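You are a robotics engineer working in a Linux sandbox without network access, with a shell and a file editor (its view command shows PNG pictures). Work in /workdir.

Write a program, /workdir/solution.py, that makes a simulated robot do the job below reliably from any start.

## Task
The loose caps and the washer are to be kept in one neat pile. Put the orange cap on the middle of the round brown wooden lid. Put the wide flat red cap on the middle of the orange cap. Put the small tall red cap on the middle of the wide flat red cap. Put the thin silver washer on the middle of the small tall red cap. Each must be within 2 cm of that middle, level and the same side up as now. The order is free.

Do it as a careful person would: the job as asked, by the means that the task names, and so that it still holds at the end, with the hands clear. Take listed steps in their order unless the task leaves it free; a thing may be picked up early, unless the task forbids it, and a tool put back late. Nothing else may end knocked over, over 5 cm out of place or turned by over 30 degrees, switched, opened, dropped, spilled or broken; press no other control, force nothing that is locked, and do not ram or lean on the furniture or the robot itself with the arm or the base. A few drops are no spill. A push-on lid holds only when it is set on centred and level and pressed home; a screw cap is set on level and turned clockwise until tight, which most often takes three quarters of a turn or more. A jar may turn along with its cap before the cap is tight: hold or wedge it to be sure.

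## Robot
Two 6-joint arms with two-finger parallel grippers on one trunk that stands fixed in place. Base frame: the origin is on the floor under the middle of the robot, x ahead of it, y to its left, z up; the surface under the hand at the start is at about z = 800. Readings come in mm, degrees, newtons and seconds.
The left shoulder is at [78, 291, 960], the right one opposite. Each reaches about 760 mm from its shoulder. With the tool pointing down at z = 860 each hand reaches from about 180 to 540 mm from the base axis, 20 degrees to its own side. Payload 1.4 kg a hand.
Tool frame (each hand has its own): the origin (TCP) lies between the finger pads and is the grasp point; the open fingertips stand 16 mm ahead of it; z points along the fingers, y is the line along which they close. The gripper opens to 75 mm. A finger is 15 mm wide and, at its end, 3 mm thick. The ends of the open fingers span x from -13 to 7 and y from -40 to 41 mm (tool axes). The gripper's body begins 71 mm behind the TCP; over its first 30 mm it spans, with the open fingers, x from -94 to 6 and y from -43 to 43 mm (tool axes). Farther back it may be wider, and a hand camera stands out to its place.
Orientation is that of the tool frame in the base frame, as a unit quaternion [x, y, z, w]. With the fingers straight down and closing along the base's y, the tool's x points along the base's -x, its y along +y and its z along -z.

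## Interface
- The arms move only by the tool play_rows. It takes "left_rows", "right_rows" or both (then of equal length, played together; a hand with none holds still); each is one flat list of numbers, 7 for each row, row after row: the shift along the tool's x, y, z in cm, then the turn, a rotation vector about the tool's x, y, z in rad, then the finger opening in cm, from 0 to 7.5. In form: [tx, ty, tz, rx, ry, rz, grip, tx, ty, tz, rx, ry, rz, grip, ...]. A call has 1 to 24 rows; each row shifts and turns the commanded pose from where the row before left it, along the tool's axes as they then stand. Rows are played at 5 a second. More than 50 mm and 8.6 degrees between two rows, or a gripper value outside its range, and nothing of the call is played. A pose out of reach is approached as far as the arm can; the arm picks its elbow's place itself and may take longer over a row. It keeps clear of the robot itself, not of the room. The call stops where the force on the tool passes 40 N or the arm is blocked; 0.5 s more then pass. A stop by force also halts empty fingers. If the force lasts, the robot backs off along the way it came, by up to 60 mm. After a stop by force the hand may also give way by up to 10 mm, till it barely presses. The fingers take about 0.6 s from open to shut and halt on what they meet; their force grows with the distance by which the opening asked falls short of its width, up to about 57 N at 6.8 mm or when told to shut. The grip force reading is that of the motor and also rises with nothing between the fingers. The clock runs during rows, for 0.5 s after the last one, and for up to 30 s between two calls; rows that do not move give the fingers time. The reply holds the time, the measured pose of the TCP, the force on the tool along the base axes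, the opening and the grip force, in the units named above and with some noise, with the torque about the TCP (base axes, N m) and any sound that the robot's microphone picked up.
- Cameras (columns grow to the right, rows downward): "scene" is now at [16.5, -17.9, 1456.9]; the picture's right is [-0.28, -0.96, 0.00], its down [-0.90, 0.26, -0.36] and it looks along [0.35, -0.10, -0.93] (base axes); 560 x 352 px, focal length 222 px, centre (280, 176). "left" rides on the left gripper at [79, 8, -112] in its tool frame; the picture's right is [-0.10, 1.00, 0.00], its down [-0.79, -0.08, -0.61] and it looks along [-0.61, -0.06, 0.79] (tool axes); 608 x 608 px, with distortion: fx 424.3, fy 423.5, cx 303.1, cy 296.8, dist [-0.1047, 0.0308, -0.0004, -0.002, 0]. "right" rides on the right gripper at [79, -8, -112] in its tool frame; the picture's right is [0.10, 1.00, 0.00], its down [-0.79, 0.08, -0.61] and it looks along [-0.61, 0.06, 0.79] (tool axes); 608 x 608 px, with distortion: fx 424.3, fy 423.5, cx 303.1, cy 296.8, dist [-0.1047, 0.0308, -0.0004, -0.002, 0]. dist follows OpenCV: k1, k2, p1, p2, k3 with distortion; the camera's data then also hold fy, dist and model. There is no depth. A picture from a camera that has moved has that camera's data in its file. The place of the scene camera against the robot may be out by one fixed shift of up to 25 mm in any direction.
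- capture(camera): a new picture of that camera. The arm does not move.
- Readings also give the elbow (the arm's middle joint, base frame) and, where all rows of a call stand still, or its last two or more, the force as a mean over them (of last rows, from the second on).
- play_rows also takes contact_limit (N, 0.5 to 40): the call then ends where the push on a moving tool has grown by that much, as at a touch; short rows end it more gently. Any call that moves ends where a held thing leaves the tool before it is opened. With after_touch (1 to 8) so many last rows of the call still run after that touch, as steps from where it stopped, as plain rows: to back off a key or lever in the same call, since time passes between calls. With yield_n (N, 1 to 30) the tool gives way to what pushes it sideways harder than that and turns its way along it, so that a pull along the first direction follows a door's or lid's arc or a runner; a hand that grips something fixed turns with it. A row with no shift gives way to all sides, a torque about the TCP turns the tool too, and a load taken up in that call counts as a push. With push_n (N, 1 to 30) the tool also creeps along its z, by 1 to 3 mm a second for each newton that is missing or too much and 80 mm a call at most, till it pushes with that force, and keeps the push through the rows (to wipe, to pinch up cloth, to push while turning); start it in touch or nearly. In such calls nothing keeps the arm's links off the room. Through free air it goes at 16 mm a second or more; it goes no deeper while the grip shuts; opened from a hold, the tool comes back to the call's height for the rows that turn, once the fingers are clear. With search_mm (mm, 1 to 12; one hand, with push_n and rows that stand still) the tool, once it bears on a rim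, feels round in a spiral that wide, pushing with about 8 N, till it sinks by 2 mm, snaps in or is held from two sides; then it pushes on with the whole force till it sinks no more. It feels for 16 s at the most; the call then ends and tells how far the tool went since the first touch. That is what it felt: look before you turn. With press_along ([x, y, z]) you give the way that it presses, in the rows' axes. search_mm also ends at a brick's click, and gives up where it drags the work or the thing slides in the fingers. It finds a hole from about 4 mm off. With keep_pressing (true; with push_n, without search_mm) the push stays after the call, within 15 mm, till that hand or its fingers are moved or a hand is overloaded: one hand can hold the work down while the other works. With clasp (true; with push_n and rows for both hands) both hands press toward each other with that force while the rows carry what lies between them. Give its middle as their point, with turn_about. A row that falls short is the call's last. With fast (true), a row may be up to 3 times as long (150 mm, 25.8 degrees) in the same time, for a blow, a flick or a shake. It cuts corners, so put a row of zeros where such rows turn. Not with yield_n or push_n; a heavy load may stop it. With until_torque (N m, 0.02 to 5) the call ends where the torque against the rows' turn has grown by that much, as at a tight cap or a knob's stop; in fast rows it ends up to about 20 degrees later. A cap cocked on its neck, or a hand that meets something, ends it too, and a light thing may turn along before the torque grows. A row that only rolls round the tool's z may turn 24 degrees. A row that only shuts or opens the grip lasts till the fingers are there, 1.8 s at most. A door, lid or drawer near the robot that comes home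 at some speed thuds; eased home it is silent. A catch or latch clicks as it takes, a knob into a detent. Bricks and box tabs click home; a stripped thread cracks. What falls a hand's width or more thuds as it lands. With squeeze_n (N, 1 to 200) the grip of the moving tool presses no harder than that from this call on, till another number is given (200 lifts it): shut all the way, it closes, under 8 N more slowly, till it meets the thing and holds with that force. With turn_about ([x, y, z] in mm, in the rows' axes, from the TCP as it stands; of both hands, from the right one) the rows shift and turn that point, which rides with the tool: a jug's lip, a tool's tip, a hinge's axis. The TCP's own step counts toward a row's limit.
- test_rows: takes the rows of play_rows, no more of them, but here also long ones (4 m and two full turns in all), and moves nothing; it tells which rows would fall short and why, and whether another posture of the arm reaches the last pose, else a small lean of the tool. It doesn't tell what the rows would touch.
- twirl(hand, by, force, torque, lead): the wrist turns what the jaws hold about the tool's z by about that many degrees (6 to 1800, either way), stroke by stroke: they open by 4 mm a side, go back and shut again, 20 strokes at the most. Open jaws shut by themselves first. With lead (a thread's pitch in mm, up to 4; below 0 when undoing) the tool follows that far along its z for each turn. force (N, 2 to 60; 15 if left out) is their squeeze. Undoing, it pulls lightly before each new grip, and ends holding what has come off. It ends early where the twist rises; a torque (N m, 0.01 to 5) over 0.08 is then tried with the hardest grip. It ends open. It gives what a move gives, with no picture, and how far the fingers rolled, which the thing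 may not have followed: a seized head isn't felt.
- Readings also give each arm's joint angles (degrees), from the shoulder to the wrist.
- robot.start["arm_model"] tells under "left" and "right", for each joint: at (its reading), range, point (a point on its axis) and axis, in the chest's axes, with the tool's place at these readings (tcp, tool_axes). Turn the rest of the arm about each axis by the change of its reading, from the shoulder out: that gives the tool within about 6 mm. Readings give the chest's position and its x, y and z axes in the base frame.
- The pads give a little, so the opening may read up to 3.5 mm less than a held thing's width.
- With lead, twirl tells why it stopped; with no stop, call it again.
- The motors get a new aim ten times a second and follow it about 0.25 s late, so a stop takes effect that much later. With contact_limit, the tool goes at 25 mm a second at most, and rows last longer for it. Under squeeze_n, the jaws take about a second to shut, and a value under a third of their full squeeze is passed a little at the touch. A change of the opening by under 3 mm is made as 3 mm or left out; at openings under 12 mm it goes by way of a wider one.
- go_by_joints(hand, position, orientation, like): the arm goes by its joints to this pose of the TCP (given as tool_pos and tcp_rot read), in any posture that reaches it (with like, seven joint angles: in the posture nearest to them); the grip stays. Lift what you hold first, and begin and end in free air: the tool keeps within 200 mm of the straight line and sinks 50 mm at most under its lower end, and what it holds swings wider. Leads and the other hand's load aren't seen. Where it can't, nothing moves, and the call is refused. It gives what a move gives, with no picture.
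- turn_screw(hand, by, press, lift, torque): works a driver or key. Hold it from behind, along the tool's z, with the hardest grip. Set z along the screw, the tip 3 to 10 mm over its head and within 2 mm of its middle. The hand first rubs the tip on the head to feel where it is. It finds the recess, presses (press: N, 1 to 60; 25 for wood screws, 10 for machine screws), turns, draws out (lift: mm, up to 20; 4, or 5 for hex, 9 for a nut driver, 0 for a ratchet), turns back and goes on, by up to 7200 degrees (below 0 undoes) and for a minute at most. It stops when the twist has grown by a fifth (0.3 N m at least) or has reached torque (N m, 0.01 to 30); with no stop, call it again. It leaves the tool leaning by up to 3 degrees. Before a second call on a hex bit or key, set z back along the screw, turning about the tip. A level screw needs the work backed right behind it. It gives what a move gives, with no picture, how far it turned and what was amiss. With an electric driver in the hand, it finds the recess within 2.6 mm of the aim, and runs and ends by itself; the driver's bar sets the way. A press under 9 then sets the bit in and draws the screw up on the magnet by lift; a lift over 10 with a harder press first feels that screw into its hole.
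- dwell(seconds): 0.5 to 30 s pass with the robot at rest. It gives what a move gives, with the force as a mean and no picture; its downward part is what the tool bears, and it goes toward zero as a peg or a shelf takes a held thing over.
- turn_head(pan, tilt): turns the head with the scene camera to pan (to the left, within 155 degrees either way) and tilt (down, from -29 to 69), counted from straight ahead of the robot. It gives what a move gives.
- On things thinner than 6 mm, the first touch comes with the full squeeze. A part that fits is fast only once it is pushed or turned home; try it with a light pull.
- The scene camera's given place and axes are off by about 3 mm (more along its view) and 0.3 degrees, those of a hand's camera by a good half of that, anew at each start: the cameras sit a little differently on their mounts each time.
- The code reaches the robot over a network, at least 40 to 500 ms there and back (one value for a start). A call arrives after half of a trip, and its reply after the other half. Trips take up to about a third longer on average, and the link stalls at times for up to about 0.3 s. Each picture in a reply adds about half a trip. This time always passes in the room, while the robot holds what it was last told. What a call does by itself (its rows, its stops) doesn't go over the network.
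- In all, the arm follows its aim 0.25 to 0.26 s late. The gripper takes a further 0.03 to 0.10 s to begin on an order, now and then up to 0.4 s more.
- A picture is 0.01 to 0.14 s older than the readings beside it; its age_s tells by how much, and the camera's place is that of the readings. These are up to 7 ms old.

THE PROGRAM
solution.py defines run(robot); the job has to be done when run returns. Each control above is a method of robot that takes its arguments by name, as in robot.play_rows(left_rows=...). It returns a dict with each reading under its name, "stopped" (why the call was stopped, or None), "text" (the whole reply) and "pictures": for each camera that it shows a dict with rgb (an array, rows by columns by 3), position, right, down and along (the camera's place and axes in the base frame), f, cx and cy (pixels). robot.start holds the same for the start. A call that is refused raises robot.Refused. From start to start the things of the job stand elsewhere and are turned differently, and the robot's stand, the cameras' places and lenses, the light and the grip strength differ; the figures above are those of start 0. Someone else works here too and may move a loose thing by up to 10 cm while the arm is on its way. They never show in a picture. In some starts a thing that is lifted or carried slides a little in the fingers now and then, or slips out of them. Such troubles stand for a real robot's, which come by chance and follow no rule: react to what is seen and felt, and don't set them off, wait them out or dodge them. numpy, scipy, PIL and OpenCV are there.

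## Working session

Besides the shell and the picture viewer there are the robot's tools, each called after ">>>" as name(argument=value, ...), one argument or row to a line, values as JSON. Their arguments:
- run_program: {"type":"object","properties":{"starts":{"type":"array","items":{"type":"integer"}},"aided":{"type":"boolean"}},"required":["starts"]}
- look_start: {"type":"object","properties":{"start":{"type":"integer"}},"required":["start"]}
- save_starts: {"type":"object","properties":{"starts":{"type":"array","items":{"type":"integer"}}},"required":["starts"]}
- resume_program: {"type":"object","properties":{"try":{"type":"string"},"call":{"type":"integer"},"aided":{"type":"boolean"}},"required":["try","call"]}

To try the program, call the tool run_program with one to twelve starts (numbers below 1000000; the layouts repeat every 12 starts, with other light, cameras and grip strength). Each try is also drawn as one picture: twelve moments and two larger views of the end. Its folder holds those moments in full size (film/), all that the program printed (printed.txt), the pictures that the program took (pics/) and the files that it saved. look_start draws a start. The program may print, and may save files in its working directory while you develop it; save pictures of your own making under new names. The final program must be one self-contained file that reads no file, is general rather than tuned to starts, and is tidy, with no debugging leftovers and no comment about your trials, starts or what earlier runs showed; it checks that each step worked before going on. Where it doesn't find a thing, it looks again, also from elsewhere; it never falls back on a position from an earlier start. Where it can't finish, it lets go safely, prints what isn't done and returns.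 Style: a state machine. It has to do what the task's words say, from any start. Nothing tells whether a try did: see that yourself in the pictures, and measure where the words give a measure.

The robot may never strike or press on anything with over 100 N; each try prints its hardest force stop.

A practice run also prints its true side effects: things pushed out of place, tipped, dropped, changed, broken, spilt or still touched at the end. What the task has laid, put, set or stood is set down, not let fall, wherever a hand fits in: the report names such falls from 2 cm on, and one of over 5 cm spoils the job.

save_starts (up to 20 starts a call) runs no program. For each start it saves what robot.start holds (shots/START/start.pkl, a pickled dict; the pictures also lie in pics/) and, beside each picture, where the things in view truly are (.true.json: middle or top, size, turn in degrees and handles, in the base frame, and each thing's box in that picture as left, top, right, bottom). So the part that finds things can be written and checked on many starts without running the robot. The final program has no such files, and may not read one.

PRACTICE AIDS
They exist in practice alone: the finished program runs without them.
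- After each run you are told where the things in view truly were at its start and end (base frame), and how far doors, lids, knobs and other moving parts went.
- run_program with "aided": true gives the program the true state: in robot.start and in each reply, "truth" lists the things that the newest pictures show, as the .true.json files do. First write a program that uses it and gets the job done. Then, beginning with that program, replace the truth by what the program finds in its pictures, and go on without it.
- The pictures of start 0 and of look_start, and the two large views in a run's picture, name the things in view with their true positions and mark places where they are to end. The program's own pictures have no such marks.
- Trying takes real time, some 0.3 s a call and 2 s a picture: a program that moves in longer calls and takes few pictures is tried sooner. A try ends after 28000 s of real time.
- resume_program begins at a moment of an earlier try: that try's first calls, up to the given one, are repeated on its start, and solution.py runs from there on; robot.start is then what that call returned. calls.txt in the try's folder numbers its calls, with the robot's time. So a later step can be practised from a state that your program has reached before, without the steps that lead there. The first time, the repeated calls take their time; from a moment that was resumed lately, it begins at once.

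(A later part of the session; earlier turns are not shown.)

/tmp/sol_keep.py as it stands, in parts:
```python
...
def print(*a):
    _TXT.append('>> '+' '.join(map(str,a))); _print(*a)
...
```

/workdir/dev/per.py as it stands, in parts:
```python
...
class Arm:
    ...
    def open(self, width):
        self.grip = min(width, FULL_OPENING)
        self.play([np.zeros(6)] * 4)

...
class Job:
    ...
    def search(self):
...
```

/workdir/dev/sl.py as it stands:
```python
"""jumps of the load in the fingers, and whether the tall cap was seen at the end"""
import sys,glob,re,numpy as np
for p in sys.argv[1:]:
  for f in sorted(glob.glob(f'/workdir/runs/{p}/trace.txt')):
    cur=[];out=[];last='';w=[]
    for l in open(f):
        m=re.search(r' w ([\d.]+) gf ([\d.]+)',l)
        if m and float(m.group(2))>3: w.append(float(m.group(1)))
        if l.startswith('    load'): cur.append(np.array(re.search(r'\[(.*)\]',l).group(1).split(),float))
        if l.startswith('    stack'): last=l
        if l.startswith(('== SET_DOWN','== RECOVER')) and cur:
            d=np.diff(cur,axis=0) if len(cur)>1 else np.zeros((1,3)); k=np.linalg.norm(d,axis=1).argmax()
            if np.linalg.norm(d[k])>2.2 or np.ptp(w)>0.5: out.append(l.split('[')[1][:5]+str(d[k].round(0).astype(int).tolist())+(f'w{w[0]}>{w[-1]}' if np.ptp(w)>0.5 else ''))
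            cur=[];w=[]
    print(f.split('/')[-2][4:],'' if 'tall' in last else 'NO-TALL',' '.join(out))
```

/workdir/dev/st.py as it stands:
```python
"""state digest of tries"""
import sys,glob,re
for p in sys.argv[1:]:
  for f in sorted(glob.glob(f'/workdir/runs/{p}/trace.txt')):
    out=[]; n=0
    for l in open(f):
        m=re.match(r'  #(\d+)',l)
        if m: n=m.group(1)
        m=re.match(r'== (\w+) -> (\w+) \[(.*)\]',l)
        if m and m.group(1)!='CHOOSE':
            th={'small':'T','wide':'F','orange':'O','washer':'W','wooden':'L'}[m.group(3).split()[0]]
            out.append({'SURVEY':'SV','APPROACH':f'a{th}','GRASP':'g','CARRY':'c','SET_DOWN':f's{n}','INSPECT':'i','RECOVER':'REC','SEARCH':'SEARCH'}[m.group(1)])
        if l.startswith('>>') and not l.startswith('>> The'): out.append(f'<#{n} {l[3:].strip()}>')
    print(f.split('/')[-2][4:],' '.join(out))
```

>>> run_program(
  starts=[300,301,302,303,304,305,306,307,308,309,310,311],
)

```text
start 300: the program ran to its end; ended at 215 s after 141 calls; force stops 0; side effects: none; picture: runs/017_start300/film.png
truly, at the start (base frame, mm): lid middle [500.0, -50.0, 823.0], turned -90.0 degrees; wooden lid middle [315.0, 65.0, 819.0], turned 80.0 degrees; tin cap middle [440.0, 200.0, 806.0], turned -90.0 degrees; lid middle [480.0, 90.0, 811.0], turned -90.0 degrees; washer middle [342.0, -246.0, 801.0], turned 25.0 degrees; brake pad middle [538.0, -355.0, 806.0], turned -120.0 degrees; screwdriver middle [581.0, -216.0, 810.0], turned 150.0 degrees; flanged cup middle [711.0, -65.0, 905.0], turned -82.0 degrees; valve body middle [711.0, -65.0, 841.0], turned -70.0 degrees; brake pad middle [665.0, -328.0, 806.0], turned 173.0 degrees
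truly, at the end (base frame, mm): lid middle [314.0, 63.0, 861.0], turned -66.0 degrees; wooden lid middle [315.0, 65.0, 819.0], turned 80.0 degrees; tin cap middle [312.0, 64.0, 889.0], turned -119.0 degrees; lid middle [312.0, 67.0, 906.0], turned -24.0 degrees; washer middle [311.0, 67.0, 919.0], turned 60.0 degrees; brake pad middle [538.0, -355.0, 806.0], turned -120.0 degrees; wire brush middle [515.0, -550.0, 820.0], turned -86.0 degrees; pale cotton waste middle [616.0, 474.0, 825.0]; nut middle [614.0, -565.0, 818.0], turned -50.0 degrees; degreaser spray middle [540.0, -750.0, 935.0], turned -70.0 degrees
The orange cap lies 1 mm from the middle of the wooden lid.
The wide flat red cap lies 2 mm from the middle of the orange cap.
The small tall red cap lies 4 mm from the middle of the wide flat red cap.
The washer lies 4 mm from the middle of the small tall red cap.

start 301: the program ran to its end; ended at 254 s after 148 calls; force stops 0; side effects: none; picture: runs/017_start301/film.png
truly, at the start (base frame, mm): lid middle [500.0, -100.0, 823.0], turned -90.0 degrees; wooden lid middle [302.0, -151.0, 819.0], turned 26.0 degrees; tin cap middle [440.0, 150.0, 806.0], turned -90.0 degrees; lid middle [480.0, 40.0, 811.0], turned -90.0 degrees; washer middle [416.0, -89.0, 801.0], turned -38.0 degrees; brake pad middle [538.0, -405.0, 806.0], turned -120.0 degrees; screwdriver middle [581.0, -266.0, 810.0], turned 150.0 degrees; flanged cup middle [711.0, -115.0, 905.0], turned -82.0 degrees; oily cotton waste middle [639.0, 223.0, 819.0]; flake of brake lining middle [548.0, 345.0, 801.0], turned -82.0 degrees
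truly, at the end (base frame, mm): lid middle [299.0, -155.0, 861.0], turned -80.0 degrees; wooden lid middle [302.0, -151.0, 819.0], turned 26.0 degrees; tin cap middle [297.0, -154.0, 889.0], turned -129.0 degrees; lid middle [297.0, -153.0, 906.0], turned -79.0 degrees; washer middle [297.0, -152.0, 919.0], turned -17.0 degrees; brake pad middle [538.0, -405.0, 806.0], turned -120.0 degrees; wire brush middle [515.0, -600.0, 820.0], turned -86.0 degrees; pale cotton waste middle [616.0, 424.0, 825.0]; degreaser spray trigger middle [527.0, -766.0, 1025.0], turned to -0.0 degrees (shut 0.0, open 20.0); screwdriver middle [581.0, -266.0, 810.0], turned 150.0 degrees; nut middle [614.0, -615.0, 818.0], turned -50.0 degrees
truly, parts that move: degreaser spray trigger turns from 0 (shut) to 20 (open) degrees: -0 at the start, -0 to -0 on the way, -0 at the end
The orange cap lies 4 mm from the middle of the wooden lid.
The wide flat red cap lies 1 mm from the middle of the orange cap.
The small tall red cap lies 2 mm from the middle of the wide flat red cap.
The washer lies 1 mm from the middle of the small tall red cap.

start 302: the program ran to its end; ended at 256 s after 146 calls; force stops 0; side effects: none; picture: runs/017_start302/film.png
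truly, at the start (base frame, mm): lid middle [550.0, -50.0, 823.0], turned -90.0 degrees; wooden lid middle [321.0, 28.0, 819.0], turned -18.0 degrees; tin cap middle [490.0, 200.0, 806.0], turned -90.0 degrees; lid middle [530.0, 90.0, 811.0], turned -90.0 degrees; washer middle [343.0, -148.0, 801.0], turned 19.0 degrees; brake pad middle [588.0, -355.0, 806.0], turned -120.0 degrees; screwdriver middle [631.0, -216.0, 810.0], turned 150.0 degrees; oily cotton waste middle [689.0, 273.0, 819.0]
truly, at the end (base frame, mm): lid middle [319.0, 29.0, 861.0], turned -65.0 degrees; wooden lid middle [321.0, 28.0, 819.0], turned -18.0 degrees; tin cap middle [318.0, 28.0, 889.0], turned -136.0 degrees; lid middle [320.0, 32.0, 906.0], turned -52.0 degrees; washer middle [318.0, 32.0, 919.0], turned 85.0 degrees; brake pad middle [588.0, -355.0, 806.0], turned -120.0 degrees; wire brush middle [565.0, -550.0, 820.0], turned -86.0 degrees
The orange cap lies 2 mm from the middle of the wooden lid.
The wide flat red cap lies 2 mm from the middle of the orange cap.
The small tall red cap lies 5 mm from the middle of the wide flat red cap.
The washer lies 4 mm from the middle of the small tall red cap.

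start 303: the program ran to its end; ended at 221 s after 143 calls; force stops 0; side effects: none; picture: runs/017_start303/film.png
truly, at the start (base frame, mm): lid middle [500.0, -100.0, 823.0], turned -90.0 degrees; wooden lid middle [283.0, 82.0, 819.0], turned -180.0 degrees; tin cap middle [440.0, 150.0, 806.0], turned -90.0 degrees; lid middle [480.0, 40.0, 811.0], turned -90.0 degrees; washer middle [408.0, -226.0, 801.0], turned 158.0 degrees; brake pad middle [538.0, -405.0, 806.0], turned -120.0 degrees; screwdriver middle [581.0, -266.0, 810.0], turned 150.0 degrees; flanged cup middle [711.0, -115.0, 905.0], turned -82.0 degrees; plaster chip middle [576.0, 299.0, 802.0], turned -60.0 degrees; flake of brake lining middle [548.0, 345.0, 801.0], turned -82.0 degrees; valve body middle [711.0, -115.0, 841.0], turned -70.0 degrees; oily cotton waste middle [639.0, 223.0, 819.0]
truly, at the end (base frame, mm): lid middle [281.0, 80.0, 861.0], turned -42.0 degrees; wooden lid middle [283.0, 82.0, 819.0], turned -180.0 degrees; tin cap middle [279.0, 81.0, 889.0], turned -112.0 degrees; lid middle [281.0, 85.0, 906.0], turned -27.0 degrees; washer middle [282.0, 84.0, 919.0], turned -164.0 degrees; brake pad middle [538.0, -405.0, 806.0], turned -120.0 degrees; wire brush middle [515.0, -600.0, 820.0], turned -86.0 degrees; pale cotton waste middle [616.0, 424.0, 825.0]; degreaser spray trigger middle [527.0, -766.0, 1025.0], turned to -0.0 degrees (shut 0.0, open 20.0); screwdriver middle [581.0, -266.0, 810.0], turned 150.0 degrees; nut middle [614.0, -615.0, 818.0], turned -50.0 degrees
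truly, parts that move: degreaser spray trigger turns from 0 (shut) to 20 (open) degrees: -0 at the start, -0 to -0 on the way, -0 at the end
The orange cap lies 3 mm from the middle of the wooden lid.
The wide flat red cap lies 3 mm from the middle of the orange cap.
The small tall red cap lies 6 mm from the middle of the wide flat red cap.
The washer lies 3 mm from the middle of the small tall red cap.

start 304: the program ran to its end; ended at 242 s after 175 calls; force stops 0; side effects: none; picture: runs/017_start304/film.png
truly, at the start (base frame, mm): lid middle [500.0, -100.0, 823.0], turned -90.0 degrees; wooden lid middle [275.0, 54.0, 819.0], turned -9.0 degrees; tin cap middle [440.0, 150.0, 806.0], turned -90.0 degrees; lid middle [480.0, 40.0, 811.0], turned -90.0 degrees; washer middle [338.0, -183.0, 801.0], turned 42.0 degrees; brake pad middle [538.0, -405.0, 806.0], turned -120.0 degrees; screwdriver middle [581.0, -266.0, 810.0], turned 150.0 degrees; flanged cup middle [711.0, -115.0, 905.0], turned -82.0 degrees; valve body middle [711.0, -115.0, 841.0], turned -70.0 degrees; flake of brake lining middle [548.0, 345.0, 801.0], turned -82.0 degrees
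truly, at the end (base frame, mm): lid middle [273.0, 53.0, 861.0], turned -55.0 degrees; wooden lid middle [275.0, 54.0, 819.0], turned -9.0 degrees; tin cap middle [272.0, 54.0, 889.0], turned -118.0 degrees; lid middle [272.0, 57.0, 906.0], turned 6.0 degrees; washer middle [272.0, 57.0, 919.0], turned 82.0 degrees; brake pad middle [538.0, -405.0, 806.0], turned -120.0 degrees; wire brush middle [515.0, -600.0, 820.0], turned -86.0 degrees; pale cotton waste middle [616.0, 424.0, 825.0]; screwdriver middle [581.0, -266.0, 810.0], turned 150.0 degrees; nut middle [614.0, -615.0, 818.0], turned -50.0 degrees
The orange cap lies 2 mm from the middle of the wooden lid.
The wide flat red cap lies 3 mm from the middle of the orange cap.
The small tall red cap lies 4 mm from the middle of the wide flat red cap.
The washer lies 3 mm from the middle of the small tall red cap.

start 305: the program ran to its end; ended at 243 s after 150 calls; force stops 0; side effects: none; picture: runs/017_start305/film.png
truly, at the start (base frame, mm): lid middle [500.0, -150.0, 823.0], turned -90.0 degrees; wooden lid middle [295.0, 62.0, 819.0], turned -13.0 degrees; tin cap middle [440.0, 100.0, 806.0], turned -90.0 degrees; lid middle [480.0, -10.0, 811.0], turned -90.0 degrees; washer middle [399.0, -189.0, 801.0], turned 32.0 degrees; brake pad middle [538.0, -455.0, 806.0], turned -120.0 degrees; wire brush middle [515.0, -650.0, 820.0], turned -86.0 degrees; oily cotton waste middle [639.0, 173.0, 819.0]
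truly, at the end (base frame, mm): lid middle [296.0, 63.0, 861.0], turned -51.0 degrees; wooden lid middle [295.0, 62.0, 819.0], turned -13.0 degrees; tin cap middle [295.0, 62.0, 889.0], turned 166.0 degrees; lid middle [295.0, 66.0, 906.0], turned -67.0 degrees; washer middle [296.0, 66.0, 919.0], turned 61.0 degrees; brake pad middle [538.0, -455.0, 806.0], turned -120.0 degrees; wire brush middle [515.0, -650.0, 820.0], turned -86.0 degrees; pale cotton waste middle [616.0, 374.0, 825.0]; screwdriver middle [581.0, -316.0, 810.0], turned 150.0 degrees
The orange cap lies 2 mm from the middle of the wooden lid.
The wide flat red cap lies 0 mm from the middle of the orange cap.
The small tall red cap lies 4 mm from the middle of the wide flat red cap.
The washer lies 2 mm from the middle of the small tall red cap.

start 306: the program ran to its end; ended at 206 s after 145 calls; force stops 0; side effects: none; picture: runs/017_start306/film.png
truly, at the start (base frame, mm): lid middle [500.0, -150.0, 823.0], turned -90.0 degrees; wooden lid middle [307.0, -19.0, 819.0], turned -47.0 degrees; tin cap middle [440.0, 100.0, 806.0], turned -90.0 degrees; lid middle [480.0, -10.0, 811.0], turned -90.0 degrees; washer middle [274.0, -252.0, 801.0], turned 147.0 degrees; oily cotton waste middle [639.0, 173.0, 819.0]; brake pad middle [538.0, -455.0, 806.0], turned -120.0 degrees; screwdriver middle [581.0, -316.0, 810.0], turned 150.0 degrees; flanged cup middle [711.0, -165.0, 905.0], turned -82.0 degrees
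truly, at the end (base frame, mm): lid middle [306.0, -19.0, 861.0], turned -63.0 degrees; wooden lid middle [307.0, -19.0, 819.0], turned -47.0 degrees; tin cap middle [305.0, -18.0, 889.0], turned -129.0 degrees; lid middle [303.0, -18.0, 906.0], turned 87.0 degrees; washer middle [304.0, -19.0, 919.0], turned -95.0 degrees; brake pad middle [538.0, -455.0, 806.0], turned -120.0 degrees; pale cotton waste middle [616.0, 374.0, 825.0]; wire brush middle [515.0, -650.0, 820.0], turned -86.0 degrees; screwdriver middle [581.0, -316.0, 810.0], turned 150.0 degrees
The orange cap lies 1 mm from the middle of the wooden lid.
The wide flat red cap lies 3 mm from the middle of the orange cap.
The small tall red cap lies 2 mm from the middle of the wide flat red cap.
The washer lies 1 mm from the middle of the small tall red cap.

start 307: the program ran to its end; ended at 245 s after 163 calls; force stops 0; side effects: none; picture: runs/017_start307/film.png
truly, at the start (base frame, mm): lid middle [500.0, -150.0, 823.0], turned -90.0 degrees; wooden lid middle [262.0, -96.0, 819.0], turned -99.0 degrees; tin cap middle [440.0, 100.0, 806.0], turned -90.0 degrees; lid middle [480.0, -10.0, 811.0], turned -90.0 degrees; washer middle [417.0, -152.0, 801.0], turned 103.0 degrees; brake pad middle [538.0, -455.0, 806.0], turned -120.0 degrees; screwdriver middle [581.0, -316.0, 810.0], turned 150.0 degrees; flanged cup middle [711.0, -165.0, 905.0], turned -82.0 degrees; brake pad middle [665.0, -428.0, 806.0], turned 173.0 degrees; valve body middle [710.0, -165.0, 841.0], turned -70.0 degrees; oily cotton waste middle [639.0, 173.0, 819.0]; brake pad middle [672.0, -492.0, 806.0], turned -168.0 degrees
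truly, at the end (base frame, mm): lid middle [260.0, -98.0, 861.0], turned 28.0 degrees; wooden lid middle [262.0, -96.0, 819.0], turned -99.0 degrees; tin cap middle [259.0, -95.0, 889.0], turned -118.0 degrees; lid middle [260.0, -96.0, 906.0], turned -33.0 degrees; washer middle [265.0, -92.0, 919.0], turned -147.0 degrees; brake pad middle [538.0, -455.0, 806.0], turned -120.0 degrees; wire brush middle [515.0, -650.0, 820.0], turned -86.0 degrees; pale cotton waste middle [616.0, 374.0, 825.0]; screwdriver middle [581.0, -316.0, 810.0], turned 150.0 degrees
small tall red cap: stopped in row 6 (right hand): the held thing left the tool
washer: stopped in row 7 (right hand): the held thing left the tool
washer: it is out of reach
The orange cap lies 2 mm from the middle of the wooden lid.
The wide flat red cap lies 5 mm from the middle of the orange cap.
The small tall red cap lies 1 mm from the middle of the wide flat red cap.
The small tall red cap fell on the way, and may have turned over.
The washer lies 5 mm from the middle of the small tall red cap.
The washer fell on the way, and may have turned over.

start 308: the program ran to its end; ended at 202 s after 140 calls; force stops 0; side effects: none; picture: runs/017_start308/film.png
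truly, at the start (base frame, mm): lid middle [500.0, -150.0, 823.0], turned -90.0 degrees; wooden lid middle [338.0, -40.0, 819.0], turned -62.0 degrees; tin cap middle [440.0, 100.0, 806.0], turned -90.0 degrees; lid middle [480.0, -10.0, 811.0], turned -90.0 degrees; washer middle [288.0, -288.0, 801.0], turned 128.0 degrees; plaster chip middle [576.0, 249.0, 802.0], turned -60.0 degrees; brake pad middle [538.0, -455.0, 806.0], turned -120.0 degrees; oily cotton waste middle [639.0, 173.0, 819.0]; screwdriver middle [581.0, -316.0, 810.0], turned 150.0 degrees; flanged cup middle [711.0, -165.0, 905.0], turned -82.0 degrees
truly, at the end (base frame, mm): lid middle [336.0, -42.0, 861.0], turned -67.0 degrees; wooden lid middle [338.0, -40.0, 819.0], turned -62.0 degrees; tin cap middle [335.0, -41.0, 889.0], turned -142.0 degrees; lid middle [336.0, -41.0, 906.0], turned -160.0 degrees; washer middle [335.0, -40.0, 919.0], turned 66.0 degrees; brake pad middle [538.0, -455.0, 806.0], turned -120.0 degrees; pale cotton waste middle [616.0, 374.0, 825.0]; wire brush middle [515.0, -650.0, 820.0], turned -86.0 degrees; screwdriver middle [581.0, -316.0, 810.0], turned 150.0 degrees
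The orange cap lies 2 mm from the middle of the wooden lid.
The wide flat red cap lies 2 mm from the middle of the orange cap.
The small tall red cap lies 1 mm from the middle of the wide flat red cap.
The washer lies 2 mm from the middle of the small tall red cap.

start 309: the program ran to its end; ended at 190 s after 139 calls; force stops 0; side effects: none; picture: runs/017_start309/film.png
truly, at the start (base frame, mm): lid middle [500.0, -150.0, 823.0], turned -90.0 degrees; wooden lid middle [345.0, -74.0, 819.0], turned 38.0 degrees; tin cap middle [440.0, 100.0, 806.0], turned -90.0 degrees; lid middle [480.0, -10.0, 811.0], turned -90.0 degrees; washer middle [258.0, -219.0, 801.0], turned -96.0 degrees; brake pad middle [538.0, -455.0, 806.0], turned -120.0 degrees; wire brush middle [515.0, -650.0, 820.0], turned -86.0 degrees; oily cotton waste middle [639.0, 173.0, 819.0]
truly, at the end (base frame, mm): lid middle [344.0, -75.0, 861.0], turned -71.0 degrees; wooden lid middle [345.0, -74.0, 819.0], turned 38.0 degrees; tin cap middle [343.0, -74.0, 889.0], turned -112.0 degrees; lid middle [347.0, -71.0, 906.0], turned -60.0 degrees; washer middle [346.0, -71.0, 919.0], turned -140.0 degrees; brake pad middle [538.0, -455.0, 806.0], turned -120.0 degrees; pale cotton waste middle [616.0, 374.0, 825.0]; wire brush middle [515.0, -650.0, 820.0], turned -86.0 degrees; screwdriver middle [581.0, -316.0, 810.0], turned 150.0 degrees
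The orange cap lies 1 mm from the middle of the wooden lid.
The wide flat red cap lies 1 mm from the middle of the orange cap.
The small tall red cap lies 5 mm from the middle of the wide flat red cap.
The washer lies 3 mm from the middle of the small tall red cap.

start 310: the program ran to its end; ended at 219 s after 148 calls; force stops 0; side effects: none; picture: runs/017_start310/film.png
truly, at the start (base frame, mm): lid middle [550.0, -50.0, 823.0], turned -90.0 degrees; wooden lid middle [326.0, 50.0, 819.0], turned 132.0 degrees; tin cap middle [490.0, 200.0, 806.0], turned -90.0 degrees; lid middle [530.0, 90.0, 811.0], turned -90.0 degrees; washer middle [482.0, -170.0, 801.0], turned -89.0 degrees
truly, at the end (base frame, mm): lid middle [325.0, 48.0, 861.0], turned -65.0 degrees; wooden lid middle [326.0, 50.0, 819.0], turned 132.0 degrees; tin cap middle [323.0, 49.0, 889.0], turned -122.0 degrees; lid middle [325.0, 52.0, 906.0], turned -64.0 degrees; washer middle [323.0, 53.0, 919.0], turned -67.0 degrees; wire brush middle [565.0, -550.0, 820.0], turned -86.0 degrees; brake pad middle [588.0, -355.0, 806.0], turned -120.0 degrees
The orange cap lies 2 mm from the middle of the wooden lid.
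The wide flat red cap lies 3 mm from the middle of the orange cap.
The small tall red cap lies 4 mm from the middle of the wide flat red cap.
The washer lies 4 mm from the middle of the small tall red cap.

start 311: the program ran to its end; ended at 242 s after 182 calls; force stops 0; side effects: none; picture: runs/017_start311/film.png
truly, at the start (base frame, mm): lid middle [550.0, -100.0, 823.0], turned -90.0 degrees; wooden lid middle [387.0, -4.0, 819.0], turned 81.0 degrees; tin cap middle [490.0, 150.0, 806.0], turned -90.0 degrees; lid middle [530.0, 40.0, 811.0], turned -90.0 degrees; washer middle [373.0, -253.0, 801.0], turned 17.0 degrees; brake pad middle [588.0, -405.0, 806.0], turned -120.0 degrees; screwdriver middle [631.0, -266.0, 810.0], turned 150.0 degrees
truly, at the end (base frame, mm): lid middle [387.0, -5.0, 861.0], turned -69.0 degrees; wooden lid middle [387.0, -4.0, 819.0], turned 81.0 degrees; tin cap middle [387.0, -7.0, 889.0], turned -113.0 degrees; lid middle [387.0, -6.0, 906.0], turned -63.0 degrees; washer middle [386.0, -7.0, 919.0], turned 42.0 degrees; brake pad middle [588.0, -405.0, 806.0], turned -120.0 degrees; wire brush middle [565.0, -600.0, 820.0], turned -86.0 degrees
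The orange cap lies 2 mm from the middle of the wooden lid.
The wide flat red cap lies 4 mm from the middle of the orange cap.
The small tall red cap lies 2 mm from the middle of the wide flat red cap.
The washer lies 1 mm from the middle of the small tall red cap.
```

```bash
cd /workdir; sed -i "s/'SEARCH':'SEARCH'}/'SEARCH':'SEARCH','GIVE_UP':'GIVEUP'}/" dev/st.py; python3 dev/st.py '017_*'; python3 dev/sl.py '017_*'; grep -v '^    fit' runs/017_start307/trace.txt | cut -c1-200 | sed -n '20,135p'
```

```text
start300 SV aT g c s32 aW g c s58 i aO g c s82 i aF g c s110 i aT g c s137 i
start301 SV aT g c s30 aW g c s59 i aO g c s88 i aF g c s117 i aT g c s145 i
start302 SV aT g c s32 aW g c s58 i aO g c s82 i aF g c s111 i aT g c s143 i
start303 SV aT g c s31 aW g c s56 i aO g c s81 i aF g c s111 i aT g c s139 i
start304 SV aT g c s30 aW g aW aT g c s66 aW g c s89 i aO g c s113 i aF g c s143 i aT g c s171 i
start305 SV aT g c s32 aW g c s57 i aO g c s83 i aF g c s118 i aT g c s146 i
start306 SV aT g c s33 aW g c s58 i aO g c s81 i aF g c s110 i aT g c s141 i
start307 SV aT g <#21 small tall red cap: stopped in row 6 (right hand): the held thing left the tool> REC SV aT g c s51 aW g c <#67 washer: stopped in row 7 (right hand): the held thing left the tool> REC SV <#72 washer: it is out of reach> aW SEARCH i aO g c s100 i aF g c s129 i aT g c s160 i
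start308 SV aT g c s31 aW g c s56 i aO g c s79 i aF g c s108 i aT g c s136 i
start309 SV aT g c s30 aW g c s53 i aO g c s79 i aF g c s108 i aT g c s136 i
start310 SV aT g c s32 aW g c s58 i aO g c s84 i aF g c s114 i aT g c s145 i
start311 SV aT g c s32 aW aW aT g c s68 aW g c s94 i aO g c s117 i aF g c s148 i aT g c s179 i
start300  small[4, -1, 4]w38.2>36.7
start301  
start302  
start303  
start304  orang[0, 0, -2]
start305  washe[1, 0, -2]
start306  
start307  wide [2, -1, 6]w51.7>51.0
start308  
start309  orang[1, 0, -3] small[2, 0, -2]
start310  small[2, -1, 2]
start311  
== APPROACH -> GRASP [small tall red cap]
  #9 t19.4 r n5 [476.5, 5.2, 850.3] w 56.9 gf 0.1 Fz 1.6 
      err [-0.7 -0.4 -1. ] [-0.   0.  -0.3] 
  #10 capture {'camera': 'right'}
  #11 t21.0 r n4 [477.7, 5.6, 831.7] w 56.9 gf 0.0 Fz 0.6 
      err [ 0.4 -0.1  0.5] [-0.1 -0.   0. ] 
  #12 t21.8 r n1 [477.4, 5.5, 827.4] w 56.9 gf 0.0 Fz 0.6 
      err [ 0.1 -0.2 -0.9] [-0.2  0.1  0. ] 
  #13 t22.8 r n1 [477.9, 5.9, 824.0] w 56.9 gf 0.0 Fz 0.3 
      err [0.5 0.4 0.1] [ 0.1 -0.1  0. ] 
  #14 t23.6 r n1 [477.4, 6.0, 822.0] w 56.9 gf 0.2 Fz 2.3 
      err [-0.5  0.1  1.5] [-0.1  0.1 -0. ] 
  #15 t24.4 r n1 [477.4, 6.0, 821.7] w 56.9 gf 0.1 Fz 4.4 
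      err [0.  0.  3.2] [ 0.  0. -0.] 
  #16 t25.2 r n1 [477.5, 5.9, 822.2] w 56.9 gf 0.1 Fz 2.7 
  #17 t26.0 r n1 [478.0, 5.2, 825.5] w 56.9 gf 0.0 Fz 0.1 
      err [ 0.5 -0.7 -0.2] [ 0.  0. -0.] 
  #18 t29.0 r n6 [477.7, 6.0, 826.4] w 38.9 gf 14.1 Fz 0.0 
  #19 t30.0 r n2 [475.5, 3.7, 834.3] w 38.9 gf 14.2 Fz -2.4 
      err [-2.2 -2.3 -9.1] [-0.6  0.6 -0.1] 
  #20 capture {'camera': 'right'}
    load [ 5.2  0.5 21. ]
== GRASP -> CARRY [small tall red cap]
  #21 t32.5 r n16 [463.1, -28.0, 887.7] w 20.9 gf 0.2 Fz -0.7 ['stopped in row 6 (right hand): the held thing left the tool; the commanded pose is now the measured one']
>> small tall red cap: stopped in row 6 (right hand): the held thing left the tool
  #22 t34.1 r n4 [462.6, -27.5, 887.2] w 56.9 gf 0.1 Fz 0.6 
  #23 t35.7 r n5 [463.7, -26.7, 931.0] w 56.9 gf 0.1 Fz -2.2 
      err [1.1 0.8 3.8] [ 0.3 -0.4  0. ] 
== RECOVER -> SURVEY [small tall red cap]
  #24 t40.8 r n22 [249.3, -430.8, 999.0] w 74.9 gf 0.0 Fz -0.2 
      err [-0.7 -0.8 -1. ] [0.  0.5 0.2] 
  #25 turn_head {'pan': 0, 'tilt': 60}
  #26 capture {'camera': 'scene'}
== SURVEY -> CHOOSE [small tall red cap]
== CHOOSE -> APPROACH [small tall red cap]
    plan right lean 15 yaw 19.8 goal [400. -80. 800.] washer
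  #27 t47.9 r n21 [475.5, -58.5, 940.2] w 56.9 gf 0.1 Fz -4.1 
      err [ 1.6 -1.4  0.3] [-0.3 -0.2 -0.3] 
  #28 capture {'camera': 'right'}
    stack wide flat red cap seen ['wide flat red cap']
    stack orange cap seen ['orange cap']
  #29 t49.6 r n4 [479.6, 3.2, 885.3] w 56.9 gf 0.1 Fz -1.0 
      err [0.1 1.2 1.1] [ 0.3 -0.3 -0.1] 
  #30 capture {'camera': 'right'}
    tilt True [-2.8  3.6  0. ] mount [0.9 1.7 2. ]
    plan right lean 15 yaw 20.7 goal [400. -80. 800.] washer
== APPROACH -> GRASP [small tall red cap]
  #31 t51.9 r n4 [484.6, 5.5, 846.9] w 56.9 gf 0.1 Fz 1.9 
      err [-1.2 -1.1 -4.6] [-0.5  0.4  0.1] 
  #32 capture {'camera': 'right'}
  #33 t53.4 r n3 [485.0, 5.1, 828.7] w 56.9 gf 0.0 Fz 1.4 
      err [-1.  -1.1 -2.8] [-0.2  0.3  0.1] 
  #34 t54.2 r n1 [486.1, 6.4, 830.2] w 56.9 gf 0.1 Fz 0.4 
      err [0.1 0.2 1.6] [-0.  -0.1  0. ] 
  #35 t55.0 r n1 [485.2, 5.7, 825.8] w 56.9 gf 0.0 Fz -0.8 
      err [-0.9 -0.7 -0.9] [-0.   0.2  0. ] 
  #36 t55.8 r n1 [486.3, 6.6, 826.3] w 56.9 gf 0.2 Fz 1.4 
      err [1.1 0.9 4. ] [ 0.1 -0.2  0.1] 
  #37 t56.5 r n1 [486.0, 6.6, 826.7] w 56.9 gf 0.0 Fz 0.0 
  #38 t57.3 r n1 [486.2, 6.3, 832.3] w 56.9 gf 0.2 Fz -1.9 
      err [ 0.2 -0.3  2.1] [-0.1 -0.  -0.1] 
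  #39 t60.3 r n6 [487.0, 7.5, 833.1] w 38.7 gf 14.9 Fz -0.3 
  #40 t61.3 r n2 [486.1, 6.8, 847.1] w 38.7 gf 14.7 Fz -1.6 
      err [-0.9 -0.7 -3. ] [-0.2  0.3 -0. ] 
  #41 capture {'camera': 'right'}
    load [ 7.8 -0.  27.3]
== GRASP -> CARRY [small tall red cap]
  #42 t65.5 r n16 [408.2, -150.2, 874.1] w 38.7 gf 15.1 Fz 1.7 
      err [ 0.3 -1.1  3.6] [ 0.1 -0.7 -0.1] 
  #43 capture {'camera': 'right'}
    load [ 7.8  0.5 26.3]
    stack washer seen ['washer']
== CARRY -> SET_DOWN [small tall red cap]
  #44 t68.3 r n9 [408.1, -73.5, 842.6] w 38.7 gf 15.3 Fz -0.5 
      err [-0.2  1.3 -0.7] [0.1 0.3 0.1] 
  #45 capture {'camera': 'right'}
    load [ 7.3  0.5 27.1]
  #46 t69.6 r n2 [408.1, -73.5, 834.2] w 38.7 gf 14.6 Fz 1.7 
      err [0.4 1.3 0.4] [ 0.3 -0.1  0.1] 
  #47 t70.4 r n1 [408.5, -73.3, 831.2] w 38.7 gf 14.5 Fz 2.2 
      err [0.4 0.2 0.5] [-0.  -0.1  0. ] 
  #48 t71.2 r n1 [408.6, -73.4, 830.8] w 38.7 gf 15.0 Fz 4.8 
      err [ 0.1 -0.1  3.1] [ 0.  -0.  -0.1] 
  #49 t72.0 r n1 [408.6, -73.4, 831.2] w 38.7 gf 15.5 Fz 3.3 
  #50 t73.5 r n4 [408.2, -74.1, 829.8] w 51.7 gf 0.1 Fz 0.1 
  #51 t75.0 r n4 [407.5, -74.8, 866.3] w 51.7 gf 0.0 Fz -2.3 
      err [-0.7 -0.7 -1.9] [-0.3  0.  -0. ] 
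== SET_DOWN -> CHOOSE [small tall red cap]
== CHOOSE -> APPROACH [washer]
    plan right lean 0 yaw 8.4 goal [408.8 -72.7 823.7] small tall red cap
  #52 t78.0 r n9 [427.3, -189.3, 927.6] w 39.8 gf 0.1 Fz -2.0 
      err [ 1.1 -0.5  2.3] [ 0.2 -0.3 -0.3] 
  #53 capture {'camera': 'right'}
    stack small tall red cap seen ['small tall red cap']
    stack wooden lid seen []
    stack orange cap seen ['orange cap']
  #54 t80.0 r n4 [416.5, -146.6, 858.1] w 39.8 gf 0.0 Fz 0.2 
      err [-2.3  0.2 -0.8] [0.1 0.1 0.1] 
  #55 capture {'camera': 'right'}
    tilt True [-1.3  4.3  1. ] mount [0.8 1.7 1.9]
    stack small tall red cap seen ['small tall red cap']
    plan right lean 0 yaw 23.9 goal [409.8 -75.8 819. ] small tall red cap
== APPROACH -> GRASP [washer]
  #56 t82.7 r n5 [417.9, -142.2, 825.3] w 39.8 gf 0.0 Fz 1.7 
      err [ 1.4 -0.   0.4] [-0. -0.  0.] 
  #57 capture {'camera': 'right'}
  #58 t83.7 r n1 [416.8, -140.9, 822.8] w 39.8 gf 0.0 Fz 1.1 
      err [0.9 0.6 1. ] [ 0.1 -0.1 -0.1] 
  #59 t84.5 r n1 [416.3, -140.8, 819.7] w 39.8 gf 0.1 Fz 1.6 
      err [-0.5  0.1  0.4] [-0. -0.  0.] 
  #60 t85.3 r n1 [416.6, -140.9, 817.2] w 39.6 gf 0.1 Fz 2.6 
      err [ 0.3 -0.1  1. ] [-0.1 -0.   0. ] 
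  #61 t86.1 r n1 [416.7, -141.0, 816.4] w 39.6 gf 0.1 Fz 3.5 
      err [ 0.1 -0.1  2.7] [ 0.  -0.1  0. ] 
  #62 t86.8 r n1 [416.5, -141.1, 816.8] w 39.8 gf 0.0 Fz 2.4 
  #63 t90.0 r n6 [415.4, -141.1, 815.3] w 22.8 gf 9.5 Fz 1.5 
```

View /workdir/runs/017_start307/film.png

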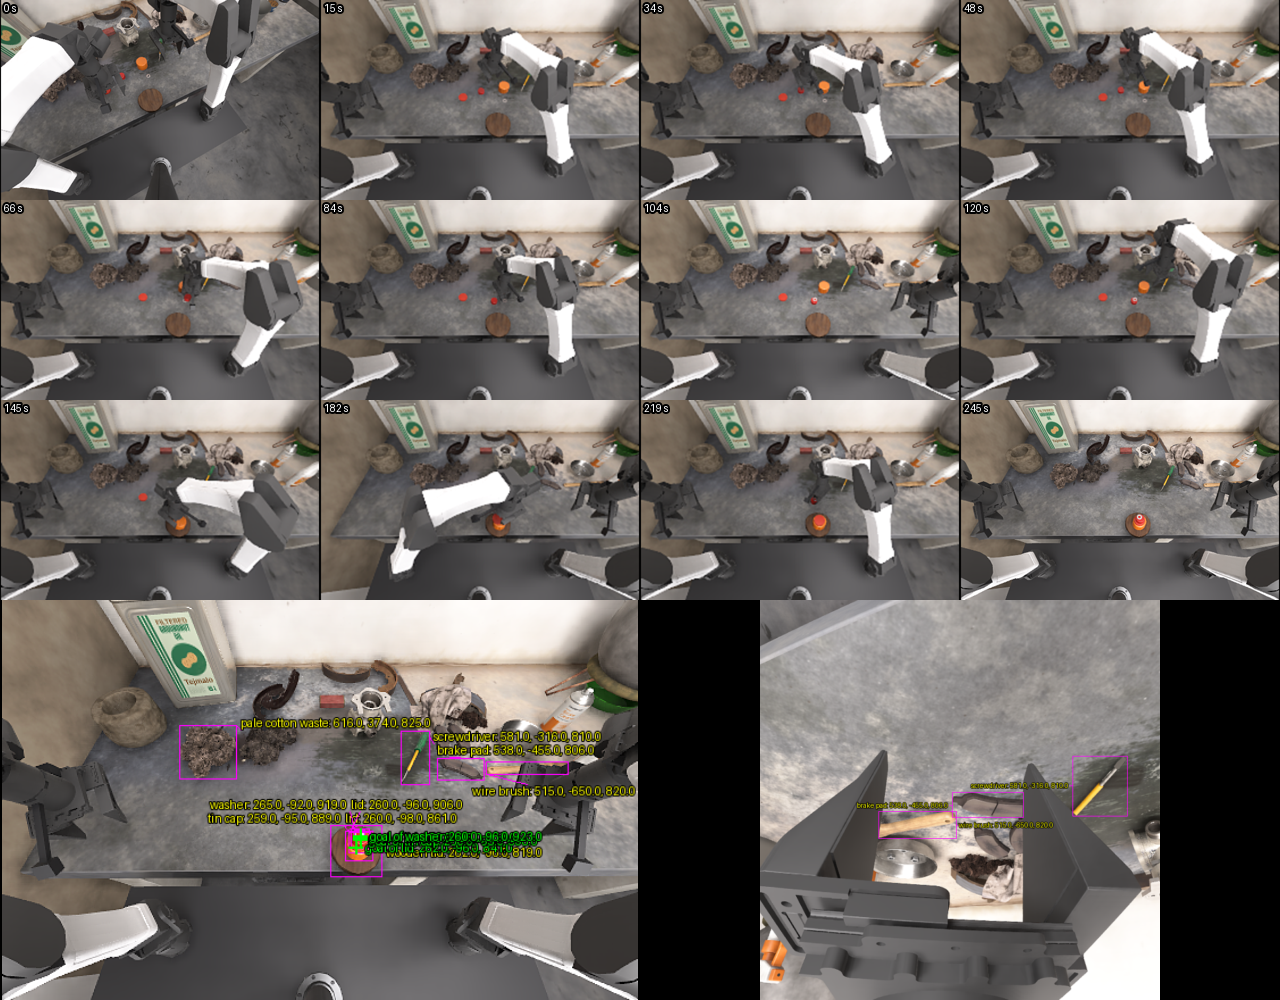

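```bash
cd /workdir; cat > dev/t25.py <<'E'
"""how deep each thing sits in the fingers, and how the bench touch went"""
import glob,re,numpy as np,collections,sys
D=collections.defaultdict(list)
for f in sorted(sum((glob.glob(f'/workdir/runs/{p}/trace.txt') for p in sys.argv[1:]),[])):
    on=False
    for l in open(f):
        if l.startswith('== APPROACH -> GRASP'): on=True; th=l.split('[')[1][:5]; errs=[]; ld=None
        elif on and l.startswith('      err'): errs.append(float(re.search(r'\[(.*?)\]',l).group(1).split()[2]))
        elif on and l.startswith('    load'): ld=np.array(re.search(r'\[(.*)\]',l).group(1).split(),float)
        elif on and l.startswith('== '):
            on=False
            if ld is not None: D[th].append((ld[2],f.split('/')[-2],errs[-5:]))
            else: print(f.split('/')[-2],th,l.strip(),errs)
for th,v in D.items():
    z=np.array([x[0] for x in v]); print(th,len(z),np.percentile(z,[0,5,25,50,75,95,100]).round(1))
    for x in sorted(v)[-3:]: print('    ',x)
E
python3 dev/t25.py '01[1-7]_*'
```

```text
011_start10 small == RECOVER -> SURVEY [small tall red cap] [-1.6, 1.6, 1.2, 3.3, 3.1, -7.6]
011_start10 small == RECOVER -> SURVEY [small tall red cap] [1.4, 2.4, 0.4, 3.4, 3.3, -5.1]
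011_start10 small == RECOVER -> SURVEY [small tall red cap] [1.0, -0.7, 0.8, 3.2, 3.3, -5.2]
011_start10 small == RECOVER -> SURVEY [small tall red cap] [-0.1, -3.3, 1.8, 2.6, 3.3, -3.4]
011_start10 small == RECOVER -> SURVEY [small tall red cap] [-1.5, 1.2, 1.0, 3.2, 3.3, -5.3]
011_start10 small == RECOVER -> SURVEY [small tall red cap] [-1.0, 0.4, 0.8, 3.7, -6.3]
011_start10 small == RECOVER -> SURVEY [small tall red cap] [-1.2, 0.1, 1.0, 3.3, 3.3, -6.1]
011_start10 small == RECOVER -> SURVEY [small tall red cap] [-1.5, 0.5, 0.9, 3.4, 3.4, -5.6]
011_start10 small == RECOVER -> SURVEY [small tall red cap] [-1.6, -2.4, 3.4, -0.3, 0.3, 3.5, 3.4, -5.1]
011_start2 small == RECOVER -> SURVEY [small tall red cap] [-3.2, 2.5, 0.8, 3.4, 3.2, -4.4]
011_start2 small == RECOVER -> SURVEY [small tall red cap] [0.1, 0.2, 0.6, 3.4, 3.1, -4.2]
011_start2 small == RECOVER -> SURVEY [small tall red cap] [1.5, -0.7, 1.1, 3.3, 3.2, -5.5]
011_start2 small == RECOVER -> SURVEY [small tall red cap] [0.4, 0.3, 0.6, 3.3, 3.3, -4.2]
011_start2 small == RECOVER -> SURVEY [small tall red cap] [0.4, -0.4, 1.0, 3.2, 3.3, -3.9]
011_start2 small == RECOVER -> SURVEY [small tall red cap] [0.0, -0.2, 0.8, 3.3, 3.2, -4.7]
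011_start2 small == RECOVER -> SURVEY [small tall red cap] [0.5, -0.7, 0.7, 3.3, 3.2, -3.7]
011_start2 small == RECOVER -> SURVEY [small tall red cap] [3.0, -3.0, 2.9, -0.1, 3.1, 3.1, -4.3]
011_start2 small == RECOVER -> SURVEY [small tall red cap] [-0.5, 0.1, 0.8, 3.2, 3.0, -4.1]
012_start211 small == GRASP -> APPROACH [small tall red cap] [2.0, 2.3]
013_start215 washe == GRASP -> APPROACH [washer] [-0.4, -0.2]
014_start205 washe == GRASP -> APPROACH [washer] [3.1, -3.1]
014_start208 washe == GRASP -> APPROACH [washer] [0.6, -0.3]
016_start201 washe == RECOVER -> SURVEY [washer] [-0.8, 0.2, 0.8, 0.8, 3.1, -0.2]
016_start211 small == GRASP -> APPROACH [small tall red cap] [1.6, -0.1]
017_start304 washe == GRASP -> APPROACH [washer] [2.3, -2.2]
orang 69 [23.1 25.5 27.5 28.6 30.1 33.2 37.6]
     (np.float64(33.6), '014_start205', [0.3, -0.6, -0.9, 0.3])
     (np.float64(34.6), '014_start202', [3.9, 0.4, -0.3, -5.0])
     (np.float64(37.6), '011_start10', [-0.6, 1.3, 1.2, -7.1])
wide  70 [15.7 17.2 18.3 19.4 20.7 23.1 24. ]
     (np.float64(23.5), '012_start206', [-0.4, -1.6, 3.3, 3.3, -2.9])
     (np.float64(23.8), '014_start206', [-0.5, 1.0, 1.5, 3.3, -5.1])
     (np.float64(24.0), '016_start206', [-1.2, 0.1, 2.8, 3.1, -6.9])
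small 145 [15.4 17.7 20.3 21.8 23.7 26.7 29.4]
     (np.float64(28.4), '017_start309', [-0.3, 3.0, 3.4, 0.0, -1.0])
     (np.float64(28.8), '014_start207', [2.2, -0.1, 3.8, 1.0, -2.2])
     (np.float64(29.4), '017_start300', [-2.1, -0.7, 4.0, 4.6, -8.1])
washe 72 [14.5 15.6 16.1 17.  17.9 21.6 23.2]
     (np.float64(22.0), '014_start203', [-1.0, 0.0, 1.5, 3.3, -0.9])
     (np.float64(22.5), '017_start309', [-0.3, 0.2, 3.3, 3.4, -1.0])
     (np.float64(23.2), '012_start203', [-0.7, 0.6, 0.9, 3.4, 0.7])
```

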